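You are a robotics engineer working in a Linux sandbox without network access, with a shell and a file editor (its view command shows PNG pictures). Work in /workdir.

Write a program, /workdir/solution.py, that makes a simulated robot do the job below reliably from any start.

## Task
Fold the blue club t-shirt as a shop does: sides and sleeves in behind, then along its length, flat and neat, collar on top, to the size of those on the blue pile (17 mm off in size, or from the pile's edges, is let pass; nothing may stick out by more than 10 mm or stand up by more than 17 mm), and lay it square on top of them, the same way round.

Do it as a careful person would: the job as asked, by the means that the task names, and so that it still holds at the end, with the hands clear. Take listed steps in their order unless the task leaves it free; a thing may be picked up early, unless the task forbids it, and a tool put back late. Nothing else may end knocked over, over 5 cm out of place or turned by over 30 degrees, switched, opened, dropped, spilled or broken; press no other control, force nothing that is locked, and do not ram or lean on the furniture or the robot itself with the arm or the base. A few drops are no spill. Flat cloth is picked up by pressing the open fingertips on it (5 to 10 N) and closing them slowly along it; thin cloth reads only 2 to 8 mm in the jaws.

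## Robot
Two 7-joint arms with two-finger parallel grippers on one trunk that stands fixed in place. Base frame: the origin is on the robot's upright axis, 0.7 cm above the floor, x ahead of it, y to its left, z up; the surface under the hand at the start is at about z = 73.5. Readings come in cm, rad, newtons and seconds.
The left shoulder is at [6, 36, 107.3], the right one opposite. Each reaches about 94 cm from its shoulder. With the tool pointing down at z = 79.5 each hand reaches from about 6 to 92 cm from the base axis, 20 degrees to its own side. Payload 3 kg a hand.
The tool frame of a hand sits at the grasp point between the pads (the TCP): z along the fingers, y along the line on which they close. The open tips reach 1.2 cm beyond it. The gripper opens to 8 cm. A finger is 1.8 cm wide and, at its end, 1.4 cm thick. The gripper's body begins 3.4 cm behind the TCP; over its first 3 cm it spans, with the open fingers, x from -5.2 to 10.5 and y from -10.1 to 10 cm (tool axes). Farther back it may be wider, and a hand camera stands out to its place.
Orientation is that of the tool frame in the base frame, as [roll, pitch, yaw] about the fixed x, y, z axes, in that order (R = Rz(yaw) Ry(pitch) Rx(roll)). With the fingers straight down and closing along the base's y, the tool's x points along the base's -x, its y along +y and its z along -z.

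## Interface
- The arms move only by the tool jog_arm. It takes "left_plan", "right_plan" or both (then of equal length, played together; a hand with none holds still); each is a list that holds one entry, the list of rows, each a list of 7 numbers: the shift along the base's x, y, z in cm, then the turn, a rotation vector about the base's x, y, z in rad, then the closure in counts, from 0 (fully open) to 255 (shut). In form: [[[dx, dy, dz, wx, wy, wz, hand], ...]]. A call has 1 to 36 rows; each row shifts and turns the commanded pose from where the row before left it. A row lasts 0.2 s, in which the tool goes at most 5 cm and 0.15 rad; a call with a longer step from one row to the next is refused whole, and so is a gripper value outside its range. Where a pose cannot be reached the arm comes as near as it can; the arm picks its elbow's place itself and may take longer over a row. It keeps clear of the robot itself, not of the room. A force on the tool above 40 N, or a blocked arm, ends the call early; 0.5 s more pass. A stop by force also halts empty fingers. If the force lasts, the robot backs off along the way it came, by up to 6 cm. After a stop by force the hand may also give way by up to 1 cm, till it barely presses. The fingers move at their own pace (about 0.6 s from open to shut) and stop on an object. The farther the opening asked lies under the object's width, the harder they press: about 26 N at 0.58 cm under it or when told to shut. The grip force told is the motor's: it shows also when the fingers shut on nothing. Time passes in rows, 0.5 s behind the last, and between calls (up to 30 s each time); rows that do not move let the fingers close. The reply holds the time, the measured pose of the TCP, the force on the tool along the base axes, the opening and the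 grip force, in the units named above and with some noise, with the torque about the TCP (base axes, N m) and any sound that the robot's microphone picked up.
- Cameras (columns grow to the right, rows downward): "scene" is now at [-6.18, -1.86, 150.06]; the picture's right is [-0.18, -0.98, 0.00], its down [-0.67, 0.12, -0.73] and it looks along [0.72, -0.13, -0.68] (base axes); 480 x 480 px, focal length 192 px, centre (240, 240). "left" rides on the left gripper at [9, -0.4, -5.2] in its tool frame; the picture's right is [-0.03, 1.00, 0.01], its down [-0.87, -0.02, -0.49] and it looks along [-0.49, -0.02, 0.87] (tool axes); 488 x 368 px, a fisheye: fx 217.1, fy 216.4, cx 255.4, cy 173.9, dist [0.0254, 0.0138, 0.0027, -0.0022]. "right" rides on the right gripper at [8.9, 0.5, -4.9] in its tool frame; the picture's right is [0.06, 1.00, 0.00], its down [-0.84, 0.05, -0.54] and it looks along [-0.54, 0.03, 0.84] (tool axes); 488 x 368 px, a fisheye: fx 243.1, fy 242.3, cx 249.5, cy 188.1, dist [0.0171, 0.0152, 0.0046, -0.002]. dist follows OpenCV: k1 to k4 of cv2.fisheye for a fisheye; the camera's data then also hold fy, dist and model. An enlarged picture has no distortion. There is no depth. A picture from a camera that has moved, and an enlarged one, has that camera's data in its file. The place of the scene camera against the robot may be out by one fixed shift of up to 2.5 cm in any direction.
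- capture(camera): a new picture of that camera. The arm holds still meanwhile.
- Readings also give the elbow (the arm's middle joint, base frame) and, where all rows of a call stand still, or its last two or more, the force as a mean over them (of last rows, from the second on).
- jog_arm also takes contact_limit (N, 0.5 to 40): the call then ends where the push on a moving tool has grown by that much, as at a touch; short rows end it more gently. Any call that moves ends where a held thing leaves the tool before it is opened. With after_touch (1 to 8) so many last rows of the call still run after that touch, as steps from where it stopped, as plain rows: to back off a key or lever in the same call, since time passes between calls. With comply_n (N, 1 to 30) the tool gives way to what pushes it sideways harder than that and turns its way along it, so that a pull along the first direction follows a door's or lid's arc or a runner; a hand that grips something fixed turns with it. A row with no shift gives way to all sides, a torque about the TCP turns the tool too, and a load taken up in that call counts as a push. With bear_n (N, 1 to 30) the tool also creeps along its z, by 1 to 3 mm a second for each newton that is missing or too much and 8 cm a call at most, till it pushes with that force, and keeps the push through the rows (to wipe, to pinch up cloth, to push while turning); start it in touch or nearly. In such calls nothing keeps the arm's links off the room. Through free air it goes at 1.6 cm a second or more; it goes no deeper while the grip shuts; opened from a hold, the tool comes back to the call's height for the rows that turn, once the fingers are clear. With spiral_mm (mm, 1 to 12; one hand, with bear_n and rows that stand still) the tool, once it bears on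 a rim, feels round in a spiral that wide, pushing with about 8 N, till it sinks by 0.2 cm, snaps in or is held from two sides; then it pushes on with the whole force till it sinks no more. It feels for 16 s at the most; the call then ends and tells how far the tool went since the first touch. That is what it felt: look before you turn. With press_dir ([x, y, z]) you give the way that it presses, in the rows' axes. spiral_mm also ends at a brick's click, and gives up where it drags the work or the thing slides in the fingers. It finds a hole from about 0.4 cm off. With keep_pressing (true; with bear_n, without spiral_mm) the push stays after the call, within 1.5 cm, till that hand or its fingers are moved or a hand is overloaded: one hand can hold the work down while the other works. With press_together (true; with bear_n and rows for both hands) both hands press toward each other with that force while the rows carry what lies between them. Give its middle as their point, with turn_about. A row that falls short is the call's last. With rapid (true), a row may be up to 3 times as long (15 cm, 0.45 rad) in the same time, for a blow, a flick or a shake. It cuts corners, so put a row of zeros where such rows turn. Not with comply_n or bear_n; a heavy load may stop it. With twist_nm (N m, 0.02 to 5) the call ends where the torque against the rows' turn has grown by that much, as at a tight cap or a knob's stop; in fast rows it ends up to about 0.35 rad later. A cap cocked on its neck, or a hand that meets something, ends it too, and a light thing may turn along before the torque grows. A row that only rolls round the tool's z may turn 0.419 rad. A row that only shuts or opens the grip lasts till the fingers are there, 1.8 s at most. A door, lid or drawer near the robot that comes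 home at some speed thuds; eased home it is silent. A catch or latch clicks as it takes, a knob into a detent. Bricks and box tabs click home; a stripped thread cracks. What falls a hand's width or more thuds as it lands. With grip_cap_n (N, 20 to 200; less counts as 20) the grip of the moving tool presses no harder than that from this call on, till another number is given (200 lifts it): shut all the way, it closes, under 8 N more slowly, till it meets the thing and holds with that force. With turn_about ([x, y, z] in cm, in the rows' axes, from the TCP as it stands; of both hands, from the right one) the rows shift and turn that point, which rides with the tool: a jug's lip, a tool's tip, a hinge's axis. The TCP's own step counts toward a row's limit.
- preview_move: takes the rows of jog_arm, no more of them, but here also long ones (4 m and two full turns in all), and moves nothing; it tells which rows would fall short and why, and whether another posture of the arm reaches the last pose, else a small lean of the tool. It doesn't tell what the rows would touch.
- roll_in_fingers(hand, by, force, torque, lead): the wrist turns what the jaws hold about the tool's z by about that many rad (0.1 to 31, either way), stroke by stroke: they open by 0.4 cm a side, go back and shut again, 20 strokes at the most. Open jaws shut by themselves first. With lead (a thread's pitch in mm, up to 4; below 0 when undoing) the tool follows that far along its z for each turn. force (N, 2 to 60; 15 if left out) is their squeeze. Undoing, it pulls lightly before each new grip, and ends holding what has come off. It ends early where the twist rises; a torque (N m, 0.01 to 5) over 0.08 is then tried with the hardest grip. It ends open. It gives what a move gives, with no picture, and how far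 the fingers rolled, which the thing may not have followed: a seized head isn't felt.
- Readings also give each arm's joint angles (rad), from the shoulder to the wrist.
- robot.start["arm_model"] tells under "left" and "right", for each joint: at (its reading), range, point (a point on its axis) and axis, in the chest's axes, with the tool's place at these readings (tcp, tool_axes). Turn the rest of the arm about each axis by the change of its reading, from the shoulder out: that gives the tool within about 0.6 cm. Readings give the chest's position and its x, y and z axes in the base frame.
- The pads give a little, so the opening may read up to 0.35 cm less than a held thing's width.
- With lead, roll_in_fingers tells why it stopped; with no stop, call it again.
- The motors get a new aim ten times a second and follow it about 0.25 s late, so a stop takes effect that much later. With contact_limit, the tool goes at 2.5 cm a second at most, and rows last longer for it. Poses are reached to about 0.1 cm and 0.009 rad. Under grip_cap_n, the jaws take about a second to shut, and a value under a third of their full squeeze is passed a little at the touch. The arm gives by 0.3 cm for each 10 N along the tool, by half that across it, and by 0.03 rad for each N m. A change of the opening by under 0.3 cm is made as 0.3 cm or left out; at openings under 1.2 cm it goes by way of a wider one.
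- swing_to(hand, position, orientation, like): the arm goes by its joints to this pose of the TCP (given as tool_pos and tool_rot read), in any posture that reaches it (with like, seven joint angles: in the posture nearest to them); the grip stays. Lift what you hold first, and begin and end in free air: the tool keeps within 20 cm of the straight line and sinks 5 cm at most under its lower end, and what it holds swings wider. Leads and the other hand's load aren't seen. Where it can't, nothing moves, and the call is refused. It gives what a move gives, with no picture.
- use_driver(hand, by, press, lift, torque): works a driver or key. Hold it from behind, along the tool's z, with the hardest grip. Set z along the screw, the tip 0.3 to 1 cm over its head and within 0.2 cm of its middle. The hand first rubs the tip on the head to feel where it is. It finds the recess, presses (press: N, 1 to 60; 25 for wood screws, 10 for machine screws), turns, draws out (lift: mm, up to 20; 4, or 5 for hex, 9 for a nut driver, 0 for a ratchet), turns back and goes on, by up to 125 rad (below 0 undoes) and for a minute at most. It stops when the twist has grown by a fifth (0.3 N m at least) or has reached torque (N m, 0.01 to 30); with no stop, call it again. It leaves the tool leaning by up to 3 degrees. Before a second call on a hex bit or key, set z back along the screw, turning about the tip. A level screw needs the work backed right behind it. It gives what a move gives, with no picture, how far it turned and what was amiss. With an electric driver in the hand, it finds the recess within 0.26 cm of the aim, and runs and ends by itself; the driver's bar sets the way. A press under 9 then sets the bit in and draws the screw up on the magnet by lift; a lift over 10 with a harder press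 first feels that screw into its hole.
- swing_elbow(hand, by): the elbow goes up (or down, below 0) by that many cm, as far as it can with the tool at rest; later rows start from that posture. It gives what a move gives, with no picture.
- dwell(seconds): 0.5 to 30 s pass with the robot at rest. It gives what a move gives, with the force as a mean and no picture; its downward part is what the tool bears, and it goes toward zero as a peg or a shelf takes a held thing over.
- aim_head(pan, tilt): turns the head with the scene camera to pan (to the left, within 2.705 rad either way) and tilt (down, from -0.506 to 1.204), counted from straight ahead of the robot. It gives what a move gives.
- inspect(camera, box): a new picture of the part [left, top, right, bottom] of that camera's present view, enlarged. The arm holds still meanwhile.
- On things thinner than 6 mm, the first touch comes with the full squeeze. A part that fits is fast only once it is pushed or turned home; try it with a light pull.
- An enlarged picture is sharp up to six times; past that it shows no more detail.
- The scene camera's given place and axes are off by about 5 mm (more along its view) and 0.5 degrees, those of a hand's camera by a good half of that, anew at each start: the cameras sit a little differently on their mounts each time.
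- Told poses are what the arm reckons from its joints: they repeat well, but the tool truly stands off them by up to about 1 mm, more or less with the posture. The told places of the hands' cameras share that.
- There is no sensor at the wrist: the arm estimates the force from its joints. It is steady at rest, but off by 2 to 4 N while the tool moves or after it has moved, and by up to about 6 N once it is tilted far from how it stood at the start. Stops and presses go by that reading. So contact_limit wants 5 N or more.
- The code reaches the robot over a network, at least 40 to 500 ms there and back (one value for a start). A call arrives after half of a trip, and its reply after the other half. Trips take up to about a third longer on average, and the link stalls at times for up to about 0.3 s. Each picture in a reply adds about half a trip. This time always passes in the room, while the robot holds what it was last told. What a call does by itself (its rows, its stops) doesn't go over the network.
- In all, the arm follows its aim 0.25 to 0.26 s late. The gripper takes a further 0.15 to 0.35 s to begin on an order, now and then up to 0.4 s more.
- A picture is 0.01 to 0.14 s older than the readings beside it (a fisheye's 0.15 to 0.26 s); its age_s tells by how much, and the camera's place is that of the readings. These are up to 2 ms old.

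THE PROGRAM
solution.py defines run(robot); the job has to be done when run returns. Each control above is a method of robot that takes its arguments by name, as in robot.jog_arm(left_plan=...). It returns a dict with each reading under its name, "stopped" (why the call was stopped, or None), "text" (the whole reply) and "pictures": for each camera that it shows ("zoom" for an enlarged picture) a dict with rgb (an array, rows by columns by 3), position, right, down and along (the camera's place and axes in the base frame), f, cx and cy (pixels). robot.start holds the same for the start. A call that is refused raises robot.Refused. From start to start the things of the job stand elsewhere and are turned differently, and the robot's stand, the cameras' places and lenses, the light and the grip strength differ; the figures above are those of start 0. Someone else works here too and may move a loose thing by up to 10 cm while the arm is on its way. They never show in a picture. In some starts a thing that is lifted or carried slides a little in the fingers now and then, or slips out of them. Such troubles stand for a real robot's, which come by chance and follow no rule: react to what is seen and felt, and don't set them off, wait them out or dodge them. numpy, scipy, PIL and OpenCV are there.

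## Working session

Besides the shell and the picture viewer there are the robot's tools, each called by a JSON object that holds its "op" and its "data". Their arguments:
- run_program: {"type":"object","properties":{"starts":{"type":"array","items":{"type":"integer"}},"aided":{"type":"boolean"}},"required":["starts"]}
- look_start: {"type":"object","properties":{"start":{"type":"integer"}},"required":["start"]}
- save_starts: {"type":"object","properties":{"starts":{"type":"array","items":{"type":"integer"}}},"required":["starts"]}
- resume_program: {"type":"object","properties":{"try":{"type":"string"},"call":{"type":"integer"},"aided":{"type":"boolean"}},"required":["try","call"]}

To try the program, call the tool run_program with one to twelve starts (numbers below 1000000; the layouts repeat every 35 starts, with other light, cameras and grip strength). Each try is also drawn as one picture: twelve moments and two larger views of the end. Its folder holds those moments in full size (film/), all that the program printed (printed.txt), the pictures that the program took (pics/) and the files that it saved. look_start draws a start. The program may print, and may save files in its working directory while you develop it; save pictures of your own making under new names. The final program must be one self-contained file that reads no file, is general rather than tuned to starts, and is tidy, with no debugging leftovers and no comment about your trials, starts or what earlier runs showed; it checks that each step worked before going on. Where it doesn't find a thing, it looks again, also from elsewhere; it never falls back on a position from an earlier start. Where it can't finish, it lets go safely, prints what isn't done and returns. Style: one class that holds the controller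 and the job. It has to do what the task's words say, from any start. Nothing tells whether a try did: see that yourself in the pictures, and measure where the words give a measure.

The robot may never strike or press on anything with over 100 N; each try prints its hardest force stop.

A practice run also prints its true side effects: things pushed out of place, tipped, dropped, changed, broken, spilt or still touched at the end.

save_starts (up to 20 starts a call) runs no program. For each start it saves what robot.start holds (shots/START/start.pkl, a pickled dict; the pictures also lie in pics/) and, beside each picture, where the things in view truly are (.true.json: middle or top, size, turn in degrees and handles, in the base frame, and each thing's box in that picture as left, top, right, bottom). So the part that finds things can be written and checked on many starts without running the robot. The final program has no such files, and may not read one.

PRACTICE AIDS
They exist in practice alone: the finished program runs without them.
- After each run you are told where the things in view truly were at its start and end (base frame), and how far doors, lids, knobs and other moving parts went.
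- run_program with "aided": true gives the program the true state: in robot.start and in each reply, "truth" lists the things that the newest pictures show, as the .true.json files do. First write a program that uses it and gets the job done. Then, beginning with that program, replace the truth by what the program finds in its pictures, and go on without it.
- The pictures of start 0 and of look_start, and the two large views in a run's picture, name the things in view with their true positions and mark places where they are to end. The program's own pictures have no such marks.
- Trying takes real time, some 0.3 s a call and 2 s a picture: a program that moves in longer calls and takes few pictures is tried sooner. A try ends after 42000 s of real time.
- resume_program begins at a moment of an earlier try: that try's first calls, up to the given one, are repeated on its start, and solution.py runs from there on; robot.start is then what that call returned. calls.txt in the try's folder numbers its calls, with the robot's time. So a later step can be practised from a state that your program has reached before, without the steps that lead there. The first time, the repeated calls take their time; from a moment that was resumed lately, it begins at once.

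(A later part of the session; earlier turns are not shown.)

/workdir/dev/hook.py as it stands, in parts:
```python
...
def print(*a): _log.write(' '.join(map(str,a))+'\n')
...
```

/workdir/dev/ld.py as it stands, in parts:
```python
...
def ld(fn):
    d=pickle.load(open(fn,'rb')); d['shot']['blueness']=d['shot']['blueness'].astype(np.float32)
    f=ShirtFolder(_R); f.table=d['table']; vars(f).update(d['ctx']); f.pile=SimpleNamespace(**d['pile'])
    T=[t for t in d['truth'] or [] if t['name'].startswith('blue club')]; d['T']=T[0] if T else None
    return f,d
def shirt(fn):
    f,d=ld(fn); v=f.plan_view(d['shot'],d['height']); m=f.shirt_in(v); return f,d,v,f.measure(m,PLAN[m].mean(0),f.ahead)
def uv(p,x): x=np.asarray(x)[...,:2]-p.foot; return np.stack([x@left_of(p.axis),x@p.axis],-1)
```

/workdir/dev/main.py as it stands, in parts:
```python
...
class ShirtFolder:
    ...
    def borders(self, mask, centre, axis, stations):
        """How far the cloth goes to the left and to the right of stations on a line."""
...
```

```bash
cd /workdir && sed -n 760,970p dev/main.py; cat dev/hook.py; cat dev/build.sh dev/logs.sh dev/p.py dev/res.py dev/ld.py
```

```text
        self.release(HANDS)
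        self.shirt_at = self.spot(end + 22, 0)

    def lay_by_shoulders(self, view, shirt):
        """Hangs the shirt from its shoulders and draws it flat onto the table, hem first."""
        half = 0.43 * shirt.width
        tops = dict(zip(HANDS, self.ends(shirt, [half, -half])[1]))
        self.pinch({hand: self.pose(hand, self.place(shirt, SIDE[hand] * half, tops[hand] - 1.3), 1.8,
                                    heading(bearing(shirt.axis) + 0.35 * SIDE[hand]))
                    for hand in HANDS}, 3.2, view)
        span, drop = self.span(), 1.24 * shirt.width
        self.move(self.lifted(6), self.pair(18, drop - 1, span, 0.35),
                  self.pair(8, drop + 6, span, 0.35))
        self.move(*(self.pair(ahead, height, span, 0.35) for ahead, height
                    in ((-4, drop + 2), (4, drop - 5), (drop - 5.5, 7), (drop + 0.5, 2))), step=4)
        self.release(HANDS)
        self.shirt_at = self.spot(22, 0)

    def side_grips(self, far, shirt, sleeve_inset, hem_inset):
        """Poses on the side of the hand `far`: its own at the sleeve, the other's at the hem."""
        near, side = OTHER[far], SIDE[far]
        return {far: self.pose(far, self.extreme(shirt, side, 0.2, sleeve_inset) - 0.3 * shirt.axis,
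                               1.7, shirt.axis),
                near: self.pose(near, self.extreme(shirt, side, -1, hem_inset), 1.7, -shirt.axis)}

    def unroll_sleeve(self, view, shirt):
        """Draws the shirt sideways, which rolls the trailing sleeve out from under itself."""
        leftward = left_of(self.ahead)
        offset = (self.place(shirt, 0, 30) - self.origin) @ leftward
        far = "left" if offset < 4 else "right"
        grips = self.side_grips(far, shirt, 2.2, 3)
        shift = (4 + 5.5 * SIDE[far] - offset) * leftward
        self.move(self.on_own_sides(grips))
        try:
            self.slide(grips, view, shift)
        finally:
            self.move(self.on_own_sides(self.lifted(0)))
        self.shirt_at = self.shirt_at + shift

    # ----------------------------------------------------------------- folding

    def turn_over(self, starts, goals, rise, opening):
        """Carries pinched cloth over in an arc and lets go; after a slip it is laid back."""
        arc = []
        for angle in np.linspace(0, np.pi, 9):
            arc.append({})
            for hand in HANDS:
                change = goals[hand] - starts[hand]
                arc[-1][hand] = starts[hand] + change * (1 - np.cos(angle)) / 2
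                arc[-1][hand][2] += rise * np.linalg.norm(change[:2]) / 2 * np.sin(angle)
        try:
            self.move(*arc, step=4)
        except RuntimeError:
            here = self.lifted(0)
            done = np.argmin([sum(np.linalg.norm((poses[hand] - here[hand])[:3]) for hand in HANDS)
                              for poses in arc])
            self.move(*arc[done::-1], step=4)
            self.release(HANDS, opening)
            raise
        self.release(HANDS, opening, 1.5 * unit((goals["left"] - starts["left"])[:2]))

    def on_own_sides(self, poses):
        """These poses raised and moved sideways, so that the arms can pass each other."""
        leftward, clear = left_of(self.ahead), {}
        for hand, pose in poses.items():
            shift = max(0, 18 - SIDE[hand] * (pose[:2] - self.origin) @ leftward)
            clear[hand] = np.r_[pose[:2] + SIDE[hand] * shift * leftward, 14, pose[3], 0, 0]
        return clear

    def fold_side(self, far, view, shirt, top_line, hem_line):
        """Folds the side of the hand `far` in, along a line that lies this far from the middle."""
        outward = SIDE[far] * left_of(shirt.axis)
        grips = self.side_grips(far, shirt, 1.2, 1.3)
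        goals = {}
        for hand, line in ((far, top_line), (OTHER[far], hem_line)):
            flap = (grips[hand][:2] - shirt.foot) @ outward - line - SIDE_FOLD_LOSS
            goals[hand] = np.r_[grips[hand][:2] - 2 * flap * outward, 2.6, grips[hand][3], 0.3 * outward]
        self.move(self.on_own_sides(grips))
        try:
            self.pinch(grips, 2.8, view)
            self.turn_over(grips, goals, 0.85, 2.8)
        finally:
            self.move(self.on_own_sides(self.lifted(0)))

    def fold_sides(self, view, shirt):
        """Folds both sides in to the pile's width, a little narrower toward the hem."""
        half = shirt.width / 2
        wanted = np.array([self.pile.width, self.pile.width - 0.8]) / 2
        for _ in range(7):
            top, hem = (self.borders(shirt.mask, shirt.foot, shirt.axis, stations * shirt.length)
                        for stations in (np.linspace(0.62, 0.85, 9), np.linspace(0.05, 0.25, 9)))
            lines = {hand: np.array([np.median(top[hand]), np.median(hem[hand])]) for hand in HANDS}
            unfolded = [hand for hand in ("right", "left") if lines[hand][0] - lines[hand][1] > 3]
            if not unfolded:
                return view, shirt
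            hand = unfolded[0]
            target = lines[hand][1] - half + wanted
            if len(unfolded) == 1:
                error = lines[OTHER[hand]] + target - 2 * wanted
                if np.abs(error).max() > 2.5:
                    raise RuntimeError("a side fold came out crooked")
                target -= np.clip(error, -1.5, 1.5)
            try:
                self.fold_side(hand, view, shirt, *target)
            except RuntimeError as setback:
                print(f"The side fold is tried again: {setback}.")
            view, shirt = self.look_at_shirt()
        raise RuntimeError("the sides could not be folded")

    def fold_length(self, view, strip):
        """Folds the hem over to the collar, first drawing the strip near if need be."""
        if abs(strip.width - self.pile.width + 0.3) > 1.5:
            raise RuntimeError("the folded sides do not match the pile's width")
        top_half = max(self.pile.length, strip.length / 2) + 0.3 - BITE_GAIN
        landing = 2 * (strip.length - top_half) - 2.7
        pull = max(0, self.place(strip, 0, landing) @ self.ahead - EASY_REACH)
        halves = self.borders(strip.mask, strip.foot, strip.axis, [2, 3, 4])
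        grips, starts, goals = {}, {}, {}
        for hand in HANDS:
            outward = SIDE[hand] * left_of(strip.axis)
            u = SIDE[hand] * max(np.median(halves[hand]) - 1.9, 5.3)
            hem = self.ends(strip, [u])[0][0]
            grips[hand] = self.pose(hand, self.place(strip, u, hem + 0.7), 2.2, outward, -0.3 * outward)
            starts[hand] = grips[hand] + [*(-pull * strip.axis), 0.5, 0, 0, 0]
            goals[hand] = self.pose(hand, self.place(strip, u, landing - pull - hem), 3.7, outward,
                                    -0.3 * outward - 0.25 * strip.axis)
        self.move(self.on_own_sides(grips))
        try:
            self.pinch(grips, 3.6, view)
            self.turn_over(starts, goals, 0.73, 3.6)
        finally:
            self.move(self.on_own_sides(self.lifted(0)))
        self.shirt_at = self.place(strip, 0, strip.length - pull - 9)

    # ---------------------------------------------------------------- stacking

    def carry_to_pile(self):
        """Lifts the folded shirt by its fold and lays it on the pile, collar first, front up."""
        self.look_at_pile()
        view, parcel = self.look_at_shirt(1.2)
        pile = self.pile
        if abs(parcel.width - pile.width) > 2 or abs(parcel.length - pile.length) > 4:
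            raise RuntimeError("the folded shirt does not match the pile")
        quarter = min((np.pi / 2, -np.pi / 2), key=lambda turn: max(
            abs(bearing(parcel.axis) + turn - self.easy_yaw("right", parcel.foot)),
            abs(bearing(pile.axis) - turn - self.easy_yaw("right", pile.foot))))
        yaw = bearing(parcel.axis) + quarter
        self.pinch({"right": np.r_[self.place(parcel, 0, 1.8), 2.5, yaw, 0.22 * parcel.axis]},
                   5.8, view, force=8)

        def over_pile(v, height, lean=0.0):
            return {"right": np.r_[self.place(pile, 0, v), pile.height + height,
                                   bearing(pile.axis) - quarter, lean * pile.axis]}

        drop = pile.length
        self.move(*({"right": np.r_[self.place(parcel, 0, v), height, yaw, 0, 0]}
                    for v, height in ((4.5, 12), (12, 23), (12, pile.height + drop + 4))),
                  over_pile(drop + 2, drop + 4), step=4)
        self.move(over_pile(drop + 1.5, drop - 1), over_pile(drop - 5, drop - 4), over_pile(8, 10.5),
                  over_pile(3, 5.5, 0.15), over_pile(0.7, 2.6, 0.3), step=3)
        self.release(["right"], 4.8, -2 * pile.axis)

    def pat_flat(self):
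        """Presses the air out of the folds with the fingertips."""
        pile = self.pile

        def over(v, height):
            return {"right": self.pose("right", self.place(pile, 0, v), pile.height + height, -pile.axis)}

        self.move(over(8, 12))
        self.level_elbows(["right"])
        for opening, stations in ((8, (0.12, 0.32, 0.52, 0.72)), (2.5, (0.62, 0.42, 0.1))):
            self.set_opening(["right"], opening)
            self.stand(["right"])
            self.move(*(over(share * pile.length, height)
                        for share in stations for height in (6.5, 3.2, 2.5, 2.5, 6.5)))

    def check_stack(self):
        """Compares the top of the pile with how the pile lay before."""
        pile = self.pile
        stack = self.folded_shirt(self.picture_from_above(pile.centre, 30), pile.height + 2.4, pile.centre)
        if stack is None:
            raise RuntimeError("the shirt does not lie front up on the pile")
        return stack

    def run(self):
        try:
            self.survey()
            for _ in range(3):
                try:
                    self.fold_length(*self.fold_sides(*self.spread()))
                    self.carry_to_pile()
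                    break
                except RuntimeError as setback:
                    print(f"Starting over: {setback}.")
                    self.let_go()
            else:
                raise RuntimeError("the shirt could not be folded")
            self.pat_flat()
            self.check_stack()
            self.rest()
            print("The shirt lies folded on the pile.")
        except RuntimeError as failure:
            print(f"Not done: {failure}.")


def run(robot):
    ShirtFolder(robot).run()


# ---- development hook ----
import time, pickle, traceback
_log=open('log.txt','w',buffering=1)
_arm=open('arm.txt','w',buffering=1)
def print(*a): _log.write(' '.join(map(str,a))+'\n')
np.set_printoptions(precision=1,suppress=True,linewidth=200)
class Stop(BaseException): pass
def _brief(r):
    if isinstance(r,SimpleNamespace) and hasattr(r,'length'):
        return 'c%s a%.1f L%.1f W%.1f'%(r.centre,np.degrees(bearing(r.axis)),r.length,r.width)+(' h%.2f e%s ea%.1f'%(r.height,r.emblem,np.degrees(bearing(r.emblem_axis))) if hasattr(r,'height') else '')
    if isinstance(r,tuple): return ' '.join(_brief(x) for x in r)
    if isinstance(r,(bool,np.bool_,str,float,int)): return str(r)
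    return ''
class Dev(ShirtFolder):
    LIMIT=1e9; STOP_AT=None; REAL=1e9
    def __init__(s,robot):
        super().__init__(robot); s.n=0; s.t0=time.time(); s.k=0; s.depth=0; s.marks=None
    def call(s,name,**k):
        if s.state.get('t',0)>s.LIMIT or time.time()-s.t0>s.REAL: raise Stop('limit')
        s.n+=1; t=s.state.get('t',0); r=super().call(name,**k)
        for l in r['text'].split('\n'):
            if not l.startswith(('t:','left_','right_','chest','head','taken','left joints','right joints','stops so far','hardest press')) and 'of its own' not in l: print('      >',s.n,name,l[:200])
        if name in('jog_arm','swing_elbow'):
            c=99 if s.wall is None else np.array(s.state['right_elbow'][:2])@left_of(s.ahead)-s.wall
            _arm.write('%d %s t%.1f wall %.0f '%(s.n,name[:5],s.state['t'],c)+' | '.join('%s e%s q%s'%(s.now(h),np.array(s.state[h+'_elbow']).round(),np.array(s.state[h+'_joint angles'])) for h in HANDS)+'\n')
            if c<11: print('      ! elbow to wall %.0f'%c,s.n)
        return r
    def truth(s):
        for t in s.state.get('truth',[]):
            if t['name'].startswith('blue club'): return t
    def picture(s,cam):
        s.shot=super().picture(cam); s.shot['name']=cam; return s.shot
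    def keep(s,tag,height=0.4,centre=None):
        s.k+=1; sh={k:v for k,v in s.shot.items()}
        s.kept=dict(tag=tag,shot=sh,table=s.table,height=height,centre=centre,truth=s.state.get('truth'),pinch=[],n=s.n,
                    ctx={k:getattr(s,k) for k in ('ahead','near','mat','wall','origin','shirt_at')},pile=s.slim(s.pile),hands={h:s.now(h) for h in HANDS})
        s.kept['shot']['blueness']=sh['blueness'].astype(np.float16); s.flush()
    def slim(s,p): return None if p is None else {k:v for k,v in vars(p).items() if k!='mask'}
    def flush(s): pickle.dump(s.kept,open('v%02d_%s.pkl'%(s.k,s.kept['tag']),'wb'))
    def look_at_shirt(s,height=0.4):
        v,p=super().look_at_shirt(height); s.keep('shirt',height,s.shirt_at); t=s.truth()
        print('    look',s.n,_brief(p),'area %.0f'%(p.mask.sum()/25),'flat/sl',int(s.body_is_flat(p)),int(s.sleeve_is_out(p,1)),int(s.sleeve_is_out(p,-1)),'open',t and t['lies_open'],'top %.1f'%(t['top_z']-s.table) if t else '')
        return v,p
    def look_at_pile(s):
        super().look_at_pile(); s.keep('pile',s.pile.height-.7,s.pile.centre); print('    pile',s.n,_brief(s.pile))
    def recognise(s,p):
        f=super().recognise(p); print('    fit %.2f axis %.0f crease %d hem %d sleeves %d'%(f.match,np.degrees(bearing(f.axis)),f.crease,len(f.hem),len(f.sleeves))); return f
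    def slide(s,grips,view,shift):
        s.kept['pinch']+=[g for g in grips.values()]; s.flush(); super().slide(grips,view,shift); print('    slide',s.n,shift)
    def release(s,hands,*a,**k):
        s.lastw={h:s.state[h+'_gripper_width'] for h in HANDS}; super().release(hands,*a,**k)
    def plan_view(s,shot,height=0.4):
        s.lastview=super().plan_view(shot,height)
        if height==0.7: s.keep('trail',0.7,s.spot(16,0))
        return s.lastview
    def pinch(s,grips,opening,view=None,**k):
        s.kept['pinch']+=[g for g in grips.values()]; s.flush(); t=s.state['t']
        try: super().pinch(grips,opening,view,**k)
        except RuntimeError: print('    MISS',getattr(s,'lastw','')); raise
        finally:
            m=''
            if view is not None:
                a=s.lastview.seen&(np.linalg.norm(PLAN-next(iter(grips.values()))[:2],axis=2)<6); m='diff %.2f'%np.mean(s.lastview.cloth[a]!=view.cloth[a])
            print('    pinch',s.n,m,*['%s %s lean%.2f F%.0f w%.2f'%(h[0],s.now(h)[:3],np.linalg.norm(s.now(h)[4:]),s.state[h+'_force'][2],s.state[h+'_gripper_width']) for h in grips],'dt %.1f'%(s.state['t']-t))
    def survey(s):
        super().survey(); s.keep('pile',s.pile.height-.7,s.pile.centre)
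        print('    table %.2f yaw %.1f near %.1f mat %.1f wall %.1f origin %s pile %s'%(s.table,np.degrees(bearing(s.ahead)),s.near,s.mat,s.wall,s.origin,_brief(s.pile)))
    def final_zoom(s):
        c=s.call('capture',camera='scene')['pictures']['scene']; d=np.r_[s.pile.centre,s.table+5]-c['position']; z=d@c['along']
        u,v=c['cx']+c['f']*(d@c['right'])/z,c['cy']+c['f']*(d@c['down'])/z; r=c['f']*17/z
        s.call('inspect',camera='scene',box=[int(u-r),int(v-r),int(u+r),int(v+r)])
        for t in s.state.get('truth',[]):
            if 't-shirt' in t['name']: print('    truth',{k:v for k,v in t.items() if k not in('box','name')})
def _stage(name):
    inner=getattr(Dev,name)
    def f(s,*a,**k):
        print('%s n%d t%.0f real%.0f'%(name,s.n,s.state.get('t',0),time.time()-s.t0),*[x for x in a if isinstance(x,(str,float))])
        if name==s.STOP_AT: raise Stop(name)
        try: r=inner(s,*a,**k)
        finally:
            if name=='check_stack': s.keep('stack',s.pile.height+1.7,s.pile.centre)
        if _brief(r): print('    ->',_brief(r))
        return r
    setattr(Dev,name,f)
for _n in 'survey pick draw_out lay_hanging_side_out lay_by_hem unroll_sleeve lay_by_shoulders fold_side fold_length carry_to_pile pat_flat check_stack let_go'.split():
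    if hasattr(Dev,_n): _stage(_n)
def go(d,f):
    try: f()
    except Stop as e: print('STOP',e)
    except Exception: print(traceback.format_exc())
    print('end n%d t%.0f real%.0f'%(d.n,d.state.get('t',0),time.time()-d.t0)); d.LIMIT=d.REAL=1e9
    if d.pile is not None: d.final_zoom()
def run(robot):
    d=Dev(robot); go(d,d.run)
cd /workdir; cat dev/main.py dev/hook.py > solution.py; echo "$1" >> solution.py; python3 -c "import ast;ast.parse(open('solution.py').read())"
cd /workdir; date; n=$(ls -d runs/* | tail -1 | cut -c6-8); for d in runs/${n}_*; do echo == $d; grep -v "changed by as much\|    truth" $d/log.txt | cut -c1-${1:-200}; done
import re
s=open('dev/main.py').read()
def rep(a,b,n=1):
    global s
    assert s.count(a)>=1,a
    s=s.replace(a,b) if n==0 else s.replace(a,b,n)
def between(a,b,new):
    global s
    i=s.index(a); j=s.index(b,i); s=s[:i]+new+s[j:]
def save(): open('dev/main.py','w').write(s)
# usage: res.py ctx.pkl < body   -> builds solution.py that restores ctx and runs body(d)
import sys,pickle,numpy as np,textwrap
d=pickle.load(open(sys.argv[1],'rb'))
L=lambda v: 'np.array(%r)'%v.tolist() if isinstance(v,np.ndarray) else repr(float(v))
s=open('dev/main.py').read()+open('dev/hook.py').read()
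s+='def body(d):\n'+textwrap.indent(sys.stdin.read(),'    ')
s+='\ndef run(robot):\n    d=Dev(robot); d.table=%r\n'%float(d['table'])
for k,v in d['ctx'].items(): s+='    d.%s=%s\n'%(k,L(v))
if 'wall' not in d['ctx']: s+='    d.wall=d.mat-100\n'
s+='    d.pile=SimpleNamespace(%s)\n'%','.join('%s=%s'%(k,L(v)) for k,v in d['pile'].items())
s+='''    d.state.setdefault('arm_model',{h:{'range':[[-3.648,2.077]]*7} for h in HANDS})
    for h in HANDS: d.closure[h]=255 if d.state[h+'_gripper_width']<1.5 else max(0,round(255*(1-d.state[h+'_gripper_width']/8)))
    go(d,lambda:body(d))
'''
open('solution.py','w').write(s)
import sys,pickle,glob; sys.path.insert(0,'/workdir/dev')
from main import *; from mont import mont; from view import render
np.set_printoptions(precision=1,suppress=True,linewidth=200)
class _R:
    start={}
def ld(fn):
    d=pickle.load(open(fn,'rb')); d['shot']['blueness']=d['shot']['blueness'].astype(np.float32)
    f=ShirtFolder(_R); f.table=d['table']; vars(f).update(d['ctx']); f.pile=SimpleNamespace(**d['pile'])
    T=[t for t in d['truth'] or [] if t['name'].startswith('blue club')]; d['T']=T[0] if T else None
    return f,d
def shirt(fn):
    f,d=ld(fn); v=f.plan_view(d['shot'],d['height']); m=f.shirt_in(v); return f,d,v,f.measure(m,PLAN[m].mean(0),f.ahead)
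def uv(p,x): x=np.asarray(x)[...,:2]-p.foot; return np.stack([x@left_of(p.axis),x@p.axis],-1)
```

```bash
cd /workdir && ls; ls runs | tail -30; cat dev/t6.py; ls runs/021_start0; nproc
```

```text
dev
pics
runs
shots
solution.py
start0
005_start28
005_start4
005_start5
005_start6
005_start8
006_start15
007_start15
008_start15
009_start15
010_start15
011_start15
012_start15
013_start15
014_start15
015_start15
016_start15
017_start15
018_start10
018_start15
018_start7
019_start10
019_start15
019_start7
020_start15
021_start0
021_start17
021_start19
021_start2
021_start3
021_start6
exec(open('dev/ld.py').read())
for run in sys.argv[1:]:
    st=glob.glob(run+'/v*stack.pkl')
    if not st: continue
    fs=sorted(glob.glob(run+'/v*shirt.pkl'))[-2:]; f,d,v,s=shirt(fs[0]); f,e,v,p=shirt(fs[1]); g,k=ld(sorted(st)[0]); pl=g.pile
    if not d['T']: continue
    print(run[5:],'strip L%.1f W%.1f neck'%(s.length,s.width),uv(s,d['T']['neck']),'hem',uv(s,d['T']['own_corners'][:2])[:,1],'grip',uv(s,np.array(d['pinch'][-2:]))[:,1])
    print('   parcel L%.1f W%.1f foot %.1f neck'%(p.length,p.width,uv(s,p.foot)[1]),uv(p,e['T']['neck']),'hem',uv(p,e['T']['own_corners'][:2])[:,1],'top %.1f'%(e['T']['top_z']-f.table))
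    T=k['T']; m=g.plan_view(k['shot'],5.2).cloth; pl.mask=m; b=g.ends(pl,[6,0,-6])[0]; sd=g.borders(m,pl.foot,pl.axis,[2,9,16]); P=[t for t in k['truth'] if 'folded' in t['name']]
    print('   pile L%.1f W%.1f | fold'%(pl.length,pl.width),b,'sides',sd['left'],sd['right'],'neck',uv(pl,T['neck']),'hem',uv(pl,T['own_corners'][:2])[:,1],'top %.1f'%(T['top_z']-f.table),'corners',uv(pl,T['corners']).round(1).tolist(),'pilec',uv(pl,max(P,key=lambda t:t['top_z'])['corners']).round(1).tolist())
arm.txt
calls.txt
film
film.png
log.txt
pics
printed.txt
solution.py
v01_pile.pkl
v02_shirt.pkl
v03_trail.pkl
v04_shirt.pkl
v05_shirt.pkl
v06_shirt.pkl
v07_shirt.pkl
v08_shirt.pkl
v09_shirt.pkl
v10_shirt.pkl
v11_shirt.pkl
v12_shirt.pkl
v13_pile.pkl
v14_shirt.pkl
v15_stack.pkl
2
```

```bash
cd /workdir && cat runs/021_start0/log.txt | cut -c1-420; cat runs/021_start0/printed.txt; ls start0/pics; python3 dev/t6.py runs/021_start*
```

```text
survey n0 t0 real0
      > 7 jog_arm stopped in row 28 (left hand): the force on the tool changed by as much as was asked; the commanded pose now lies on the row's line, as far along as the tool got
    table 73.54 yaw -2.0 near 41.2 mat 40.5 wall -60.8 origin [42.9  6.1] pile c[ 67.2 -35.7] a84.7 L22.3 W18.5 h3.69 e[ 66.3 -37.1] ea84.7
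    look 18 c[64.  -3.6] a8.8 L18.8 W22.2 area 364 flat/sl 0 0 0 open 0.24 top 7.3
    fit 0.45 axis 97 crease 2 hem 0 sleeves 0
pick n18 t28 real24 right
    pinch 24 diff 0.10 r [ 72.3 -14.3   1.5] lean0.00 F2 w0.34 dt 7.2
draw_out n24 t39 real51 right
    pinch 30  l [51.5  8.2  1.5] lean0.01 F4 w0.20 dt 6.0
lay_hanging_side_out n30 t52 real198
    look 35 c[70.9  4.1] a-0.3 L26.5 W28.4 area 830 flat/sl 0 1 0 open 0.53 top 4.5
    fit 0.86 axis -134 crease 4 hem 1 sleeves 2
    pinch 41 diff 0.05 l [58.7 14.9  1.5] lean0.01 F3 w0.54 r [ 77.8 -16.8   1.4] lean0.01 F4 w0.31 dt 12.3
lay_hanging_side_out n41 t83 real407
    look 46 c[65.7  3.7] a-0.3 L26.3 W31.6 area 872 flat/sl 0 0 0 open 0.57 top 4.7
    fit 0.83 axis 1 crease 8 hem 2 sleeves 1
lay_by_hem n46 t96 real508
    pinch 52 diff 0.03 l [54.1 16.9  1.4] lean0.00 F5 w0.44 r [ 57.7 -11.2   1.4] lean0.01 F6 w0.24 dt 10.4
    look 58 c[61.8  6.1] a-3.2 L42.9 W32.1 area 1449 flat/sl 0 0 1 open 0.93 top 2.5
    fit 0.93 axis -3 crease 24 hem 2 sleeves 1
lay_by_shoulders n58 t131 real644
    pinch 63 diff 0.17 l [78.7 18.9  1.4] lean0.01 F5 w0.37 r [76.7 -8.5  1.5] lean0.00 F5 w0.37 dt 15.7
    look 69 c[66.2  5. ] a-0.1 L44.5 W32.2 area 1435 flat/sl 1 0 0 open 0.91 top 2.5
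    fit 0.92 axis -2 crease 24 hem 2 sleeves 1
unroll_sleeve n69 t160 real817
    slide 76 [0.3 9.6]
    look 79 c[65.7 13.7] a-2.8 L43.9 W32.5 area 1485 flat/sl 1 0 1 open 0.95 top 2.1
    fit 0.93 axis -5 crease 22 hem 2 sleeves 1
unroll_sleeve n79 t188 real902
    slide 86 [-0.3 -9.7]
    look 89 c[64.9  5.1] a-0.1 L44.0 W32.4 area 1524 flat/sl 1 0 1 open 0.98 top 2.8
    fit 0.95 axis -1 crease 24 hem 2 sleeves 2
unroll_sleeve n89 t208 real958
    slide 96 [0.3 9.5]
    look 99 c[64.6 13.8] a-2.7 L44.2 W32.5 area 1540 flat/sl 1 1 1 open 0.99 top 2.1
    fit 0.95 axis -2 crease 24 hem 2 sleeves 2
fold_side n99 t234 real1034 right
    pinch 105 diff 0.05 r [ 74.7 -10.8   1.4] lean0.01 F4 w0.24 l [43.2 -0.2  1.5] lean0.01 F7 w0.31 dt 10.8
    look 111 c[64.8 17.3] a-0.9 L44.3 W24.4 area 1117 flat/sl 0 1 1 open 0.72 top 2.4
fold_side n111 t264 real1143 left
    pinch 117 diff 0.10 l [74.4 35.7  1.6] lean0.01 F5 w0.20 r [44.2 28.8  1.5] lean0.00 F6 w0.24 dt 8.5
    look 123 c[64.8 15. ] a0.1 L44.3 W19.0 area 835 flat/sl 0 1 1 open 0.54 top 3.9
fold_length n123 t293 real1220
    pinch 129 diff 0.05 l [43.5 22.1  1.8] lean0.30 F3 w0.44 r [42.5  7.5  1.8] lean0.31 F3 w0.24 dt 6.0
carry_to_pile n133 t313 real1323
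      > 135 swing_elbow left hand out of reach, approached as far as the arm can: row 1
    pile 136 c[ 67.2 -35.5] a84.7 L22.2 W18.5 h3.69 e[ 66.3 -37. ] ea84.7
    look 138 c[69.1 15.8] a-0.7 L24.1 W19.4 area 451 flat/sl 0 0 0 open 0.31 top 3.7
    pinch 143 diff 0.03 r [59.1 16.   2. ] lean0.23 F5 w0.71 dt 8.6
pat_flat n147 t340 real1549
check_stack n152 t354 real1624
Not done: the shirt does not lie front up on the pile.
end n154 t356 real1628
    truth {'centre': [66.7, -39.3, 78.5], 'corners': [[76.8, -28.9, 77.9], [58.4, -26.2, 78.1], [56.5, -46.7, 78.6], [74.7, -49.3, 78.1]], 'top_z': 81.5, 'own_corners': [[64.0, -25.9, 78.5], [71.9, -27.5, 78.8], [66.2, -41.6, 78.0], [72.7, -39.2, 78.7]], 'lies_open': 0.28, 'neck': [65.9, -29.7, 79.1]}
    truth {'centre': [67.0, -35.3, 76.3], 'corners': [[77.2, -27.3, 77.1], [58.6, -25.4, 76.8], [59.1, -45.9, 76.4], [73.0, -47.4, 76.3]], 'top_z': 77.5}
    truth {'centre': [67.6, -35.9, 74.4], 'corners': [[78.1, -28.5, 75.1], [59.7, -25.8, 75.2], [59.2, -46.1, 74.7], [73.0, -48.1, 74.6]], 'top_z': 75.5}
000_left.json
000_left.png
000_right.json
000_right.png
000_scene.json
000_scene.png
021_start0 strip L44.3 W19.0 neck [-2.3 42. ] hem [-0.2  0.5] grip [ 0.7 -0.3]
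   parcel L24.1 W19.4 foot 14.4 neck [-1.6 16.7] hem [23.6 23.2] top 3.7
   pile L22.2 W18.5 | fold [-1.9 -0.6 -3. ] sides [9.4 9.9 9.9] [9.8 9.9 8.9] neck [ 1.9 16.8] hem [20.4 19.5] top 8.0 corners [[-8.9, 18.6], [9.6, 19.6], [9.6, -1.0], [-8.7, -1.9]] pilec [[-9.2, 20.2], [9.5, 20.4], [7.1, 0.0], [-6.8, -0.2]]
021_start3 strip L43.1 W18.8 neck [-2.1 41.2] hem [-0.9  0.3] grip [0.5 0.4]
   parcel L24.0 W18.8 foot 23.4 neck [-1.6 16.3] hem [23.6 22.9] top 4.3
   pile L21.7 W18.2 | fold [-1.5 -1.  -3. ] sides [9.8 9.1 9.2] [9.1 9.4 8.6] neck [ 0.3 14.4] hem [20.3 18.3] top 7.5 corners [[-8.1, 18.3], [7.7, 20.1], [10.1, -1.8], [-8.3, -3.1]] pilec [[-9.2, 19.1], [9.4, 19.3], [6.9, -1.2], [-6.7, -1.3]]
021_start6 strip L43.8 W17.8 neck [-1.7 42.4] hem [0.  1.5] grip [ 0.8 -0.1]
   parcel L24.3 W18.8 foot 20.8 neck [-2.1 17.5] hem [23.8 22.3] top 3.5
   pile L22.0 W18.4 | fold [-0.9 -1.9 -1.8] sides [ 9.6  9.9 10.6] [8.9 8.6 8.8] neck [ 2.1 17.3] hem [19.9 19.9] top 7.5 corners [[10.6, 19.5], [8.7, -1.8], [-8.9, -0.9], [-7.7, 19.9]] pilec [[9.0, 20.1], [6.8, -0.3], [-7.3, -0.4], [-9.6, 19.8]]
```

View /workdir/runs/021_start0/film.png

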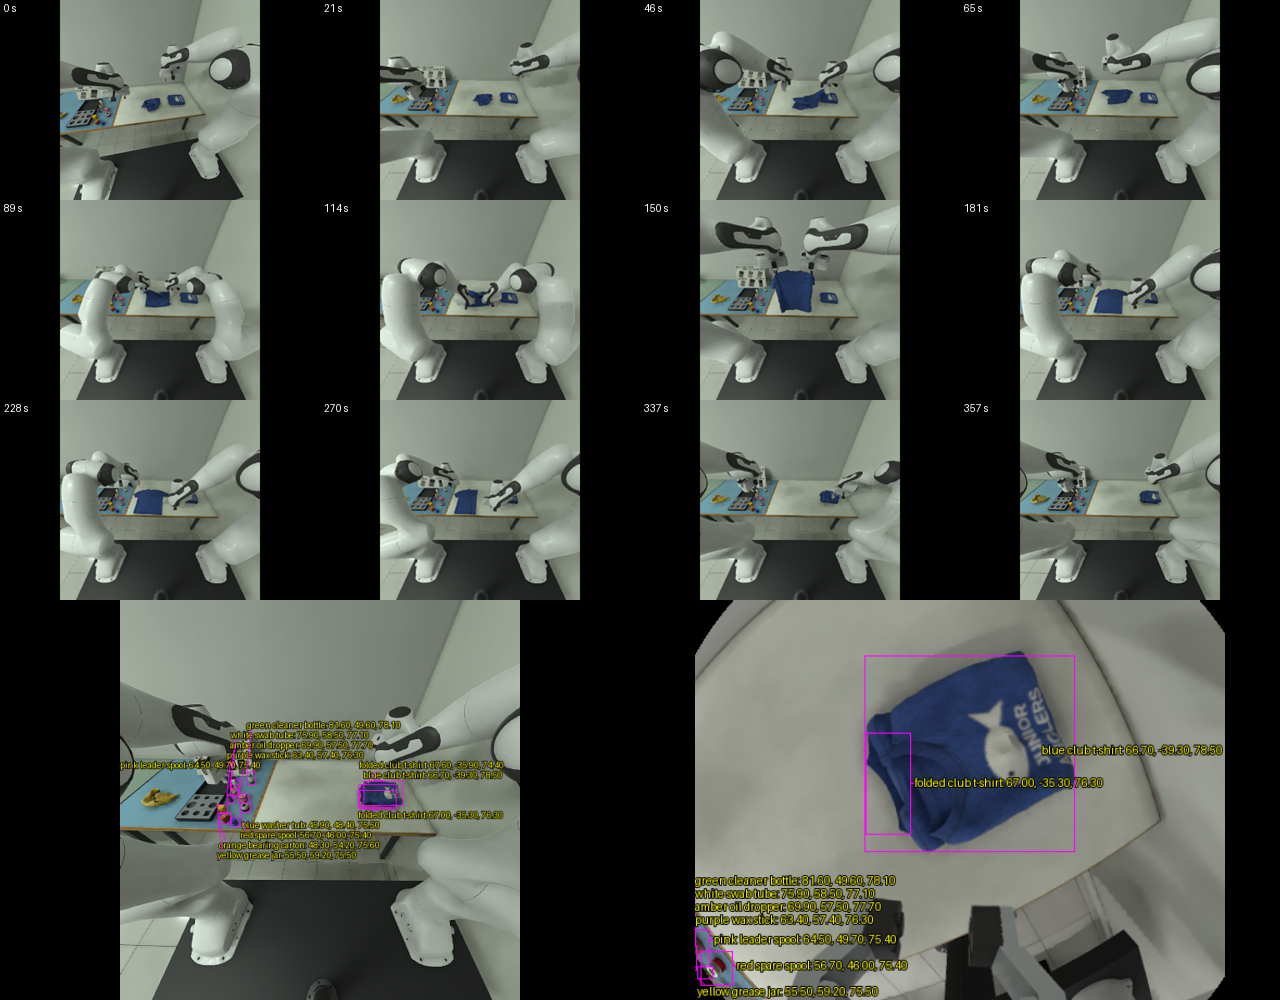

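```bash
cd /workdir && cat dev/view.py; cat > dev/t7.py <<'E'
exec(open('dev/ld.py').read())
for run in sys.argv[1:]:
    if not glob.glob(run+'/v*stack.pkl'): continue
    fs=sorted(glob.glob(run+'/v*shirt.pkl'))[-4:-1]
    f,d,v,s0=shirt(fs[0]); print(run)
    for fn in fs:
        f,d,v,s=shirt(fn); b=f.borders(s.mask,s0.foot,s0.axis,[3,9,15,21,27,32,37])
        print('  L',b['left'],'R',b['right'],'neck',uv(s0,d['T']['neck']) if d['T'] else '','own',uv(s0,d['T']['own_corners']).round(1).tolist() if d['T'] else '','grip',uv(s0,np.array(d['pinch'][-2:])).round(1).tolist())
E
python3 dev/t7.py runs/021_start*; python3 dev/view.py 4 400 $(for r in 0 3 6; do ls runs/021_start$r/v*shirt.pkl | tail -4 | sed -n '1p;3p;4p'; ls runs/021_start$r/v*stack.pkl; done)
```

```text
# usage: view.py COLS SIZE files(pkl)...  -> /tmp/m.png ; plan views with robot at the bottom (x up, y left)
import sys,pickle,os; sys.path.insert(0,'/workdir/dev')
from main import *; from mont import mont
def sample(shot,P):
    rays=P-shot['position']; x,y,z=(rays@shot[a] for a in('right','down','along'))
    if shot.get('model')=='fisheye':
        r=np.hypot(x,y)+1e-9; a=np.arctan2(r,z); g=a*np.polyval([*shot['dist'][::-1],1],a*a)/r
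    else: g=1/np.maximum(z,1e-3)
    return cv2.remap(shot['rgb'][...,::-1].copy(),(shot['cx']+shot['f']*x*g).astype(np.float32),(shot['cy']+shot.get('fy',shot['f'])*y*g).astype(np.float32),cv2.INTER_CUBIC)
def render(f,R=None,N=480):
    d=pickle.load(open(f,'rb')); sh=d['shot']; sh['blueness']=sh['blueness'].astype(np.float32); tag=d['tag']
    if tag=='hang':
        l,r=[d['hands'][h][:3]+[0,0,d['table']] for h in HANDS]; t=np.linspace(-30,30,N); A,D=np.meshgrid(-t,t+25)
        im=sample(sh,(l+r)/2+A[...,None]*unit(l-r)-D[...,None]*[0,0,1])
        for k in range(0,56,10): cv2.line(im,(0,int((k+5)*N/60)),(10,int((k+5)*N/60)),(0,255,255),1)
    else:
        R=R or float(os.environ.get('R',0)) or {'shirt':30,'trail':36}.get(tag,17); c=np.array(d['centre']); t=np.linspace(R,-R,N); Y,X=np.meshgrid(c[1]+t,c[0]+t)
        im=sample(sh,np.dstack([X,Y,X*0+d['table']+d['height']]))
        im=np.clip(im*(150/max(60,np.percentile(im,70))),0,255).astype(np.uint8)
        px=lambda p:(int(round((c[1]+R-p[1])*N/2/R)),int(round((c[0]+R-p[0])*N/2/R)))
        x=d['ctx']
        if x['origin'] is not None: cv2.drawMarker(im,px(x['origin']),(0,255,0),0,10)
        for g in d['pinch']:
            e=left_of(heading(g[3]))*1.5; cv2.line(im,px(g[:2]-e),px(g[:2]+e),(0,0,255),2)
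        p=d['pile']
        if p and tag in('pile','stack'):
            q=[p['centre']+a*p['length']/2*p['axis']+b*p['width']/2*left_of(p['axis']) for a,b in((1,1),(1,-1),(-1,-1),(-1,1))]
            cv2.polylines(im,[np.array([px(a) for a in q])],True,(0,255,255),1)
        for t_ in d['truth'] or []:
            if t_['name'].startswith('blue club') and 'own_corners' in t_:
                for i,q in enumerate(t_['own_corners']): cv2.circle(im,px(q),3,(255,0,255),-1); cv2.putText(im,str(i),px(q),0,.6,(255,0,255),2)
        cv2.line(im,(5,N-5),(5+int(10*N/2/R),N-5),(0,255,255),2)
    cv2.putText(im,f.split('start')[-1].replace('.pkl','').replace('/',' ')+' n%d'%d['n'],(3,22),0,0.8,(0,255,255),2)
    return im
if __name__=='__main__':
    mont([render(f) for f in sys.argv[3:]],cols=int(sys.argv[1]),size=int(sys.argv[2]))
runs/021_start0
  L [16.2 16.3 16.2 16.7 21.8 23.6 19.4] R [16.1 16.2 16.3 16.7 21.6 24.9 20.7] neck [-0.1 42.2] own [[-16.1, 0.1], [15.2, 0.2], [20.8, 31.1], [-24.6, 34.0]] grip [[-24.2, 33.3], [-15.0, 1.3]]
  L [15.1 15.2 15.4 15.6 20.8 23.2 18.8] R [9.2 9.1 8.9 8.9 8.6 8.4 8.9] neck [-0.9 42.3] own [[-3.2, 0.2], [14.3, -0.0], [20.4, 31.4], [6.9, 34.0]] grip [[22.3, 30.7], [13.8, 1.0]]
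  L [ 9.4 10.1 10.6 10.6 10.9 10.9 11.1] R [9.1 8.9 8.6 8.6 8.6 8.4 8.6] neck [-0.2 42.2] own [[-2.5, 0.1], [4.0, 0.4], [1.5, 31.9], [7.1, 33.7]] grip [[7.3, 0.5], [-7.5, 0.2]]
runs/021_start3
  L [15.9 16.3 15.9 16.1 21.2 22.9 17.4] R [15.9 16.2 16.1 15.9 21.5 24.4 17.5] neck [-0.  40.8] own [[-15.5, -0.8], [14.7, -0.8], [22.9, 31.0], [-24.1, 31.9]] grip [[-23.0, 31.3], [-14.2, 1.2]]
  L [14.9 15.2 15.1 15.2 20.4 22.3 16.6] R [10.1  9.9  9.6  9.1  8.9  8.9  8.9] neck [-0.8 40.7] own [[-6.9, -0.7], [13.7, -0.9], [22.1, 31.1], [3.0, 31.2]] grip [[21.4, 30.3], [13.2, 0.9]]
  L [ 9.1  9.6  9.8 10.1 10.1 10.2 10.4] R [9.4 9.4 9.2 8.9 8.9 8.9 8.9] neck [-1.  40.6] own [[-5.2, -1.3], [2.4, -0.4], [-1.6, 31.6], [3.3, 30.7]] grip [[7.0, -0.3], [-7.5, 0.0]]
runs/021_start6
  L [16.4 16.6 16.5 16.4 22.2 24.3 20.1] R [16.5 16.6 16.4 16.7 21.8 25.3 19.8] neck [-0.6 41.9] own [[-16.0, -0.1], [16.0, 0.2], [23.6, 33.8], [-25.1, 33.5]] grip [[-24.3, 32.4], [-15.0, 1.1]]
  L [15.1 15.4 15.2 15.4 21.  23.1 18.9] R [9.4 9.8 9.6 9.4 9.4 9.4 9.4] neck [-1.6 41.9] own [[-3.1, -0.2], [15.0, 0.0], [22.6, 33.9], [5.1, 32.5]] grip [[22.0, 32.8], [13.9, 1.2]]
  L [8.8 9.1 9.2 9.4 9.6 9.6 9.2] R [8.4 8.8 8.8 8.6 8.8 8.9 8.9] neck [-1.2 41.9] own [[-2.2, -0.5], [1.7, 1.0], [-2.3, 33.0], [5.1, 32.4]] grip [[6.6, 0.2], [-6.6, -0.6]]
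```

View /tmp/m.png

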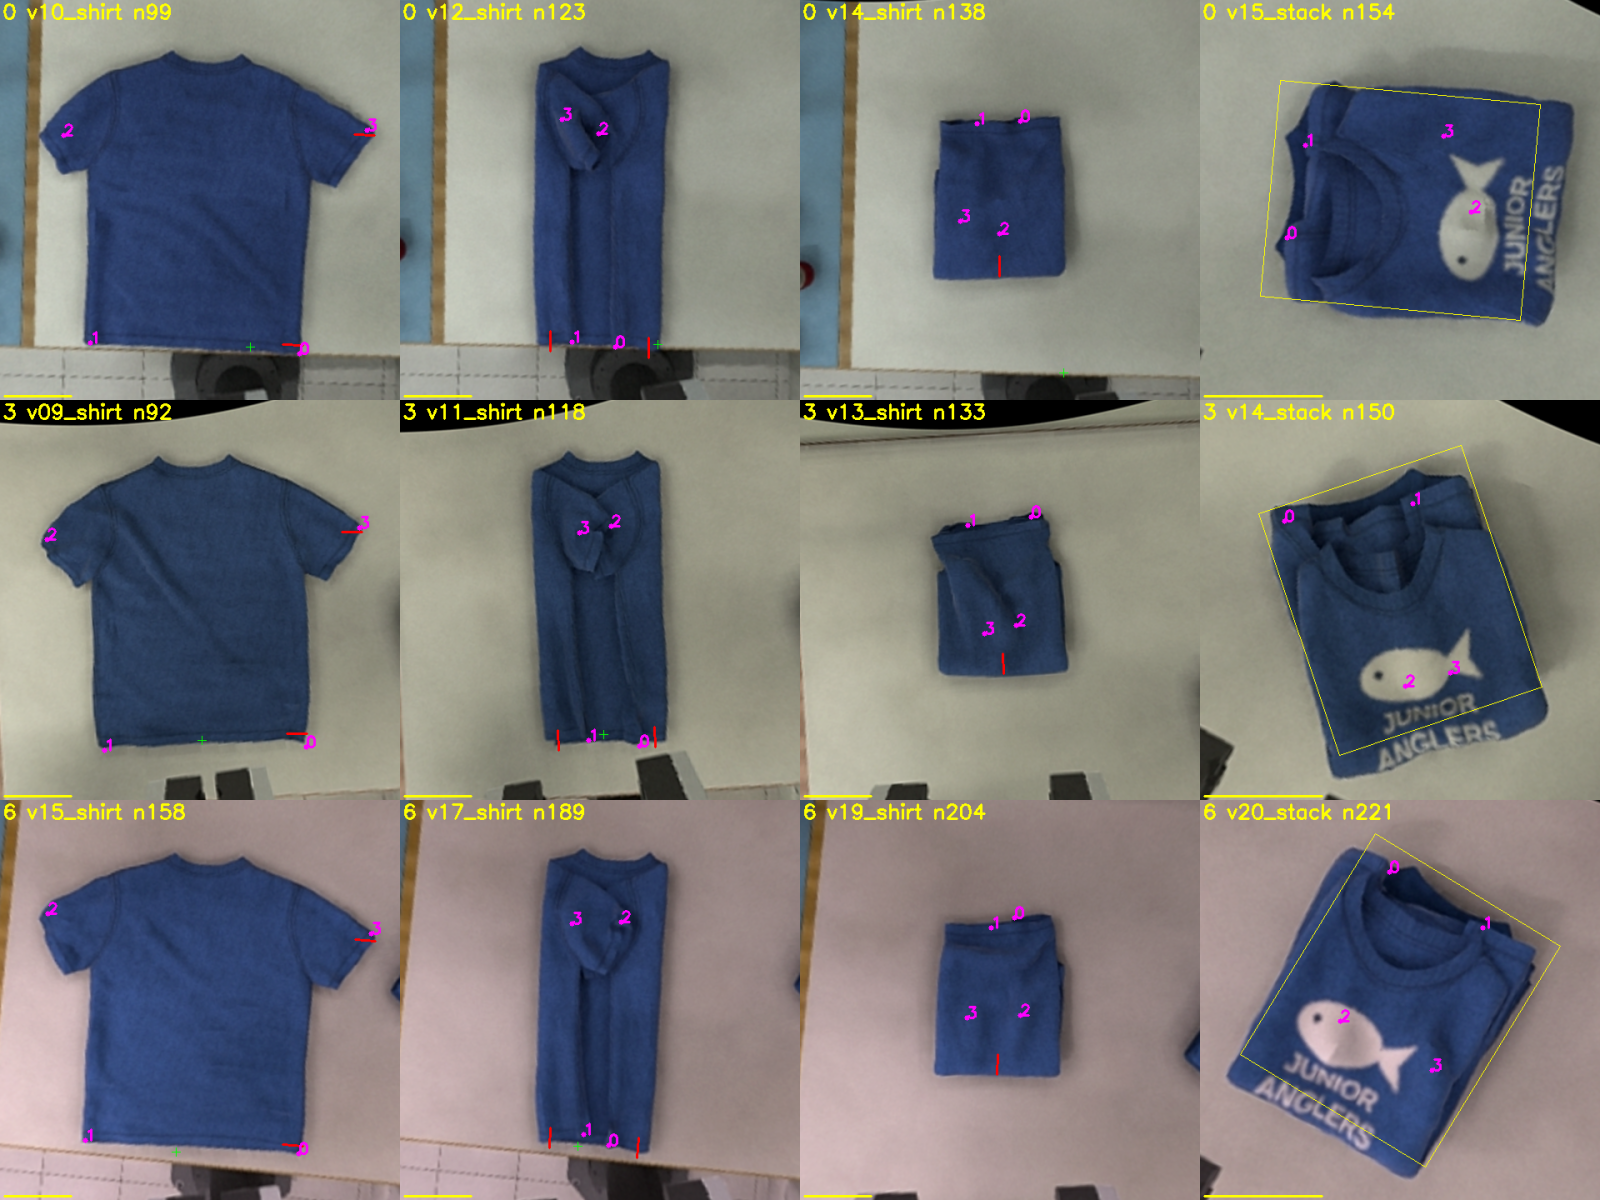

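```bash
cd /workdir && ls runs/021_start0/pics | tail -5; python3 - <<'E'
import cv2,glob,numpy as np
ims=[]
for r in (0,3,6):
    f=sorted(glob.glob(f'runs/021_start{r}/pics/*zoom*.png'))[-1]; im=cv2.imread(f); print(f,im.shape)
    ims.append(cv2.resize(np.clip(im*1.6,0,255).astype(np.uint8),(520,520)))
cv2.imwrite('/tmp/m.png',np.hstack(ims))
E
tail -12 runs/021_start0/calls.txt | cut -c1-200
```

```text
189_right.png
190_scene.json
190_scene.png
191_zoom.json
191_zoom.png
runs/021_start0/pics/191_zoom.png (480, 480, 3)
runs/021_start3/pics/187_zoom.png (480, 480, 3)
runs/021_start6/pics/265_zoom.png (480, 480, 3)
145 337.4 s jog_arm
146 339.1 s jog_arm
147 340.0 s jog_arm
148 343.0 s jog_arm
149 344.1 s jog_arm
150 348.9 s jog_arm
151 350.3 s jog_arm
152 354.0 s jog_arm
153 356.4 s jog_arm
154 356.5 s capture
155 356.6 s capture
156 356.7 s inspect
```

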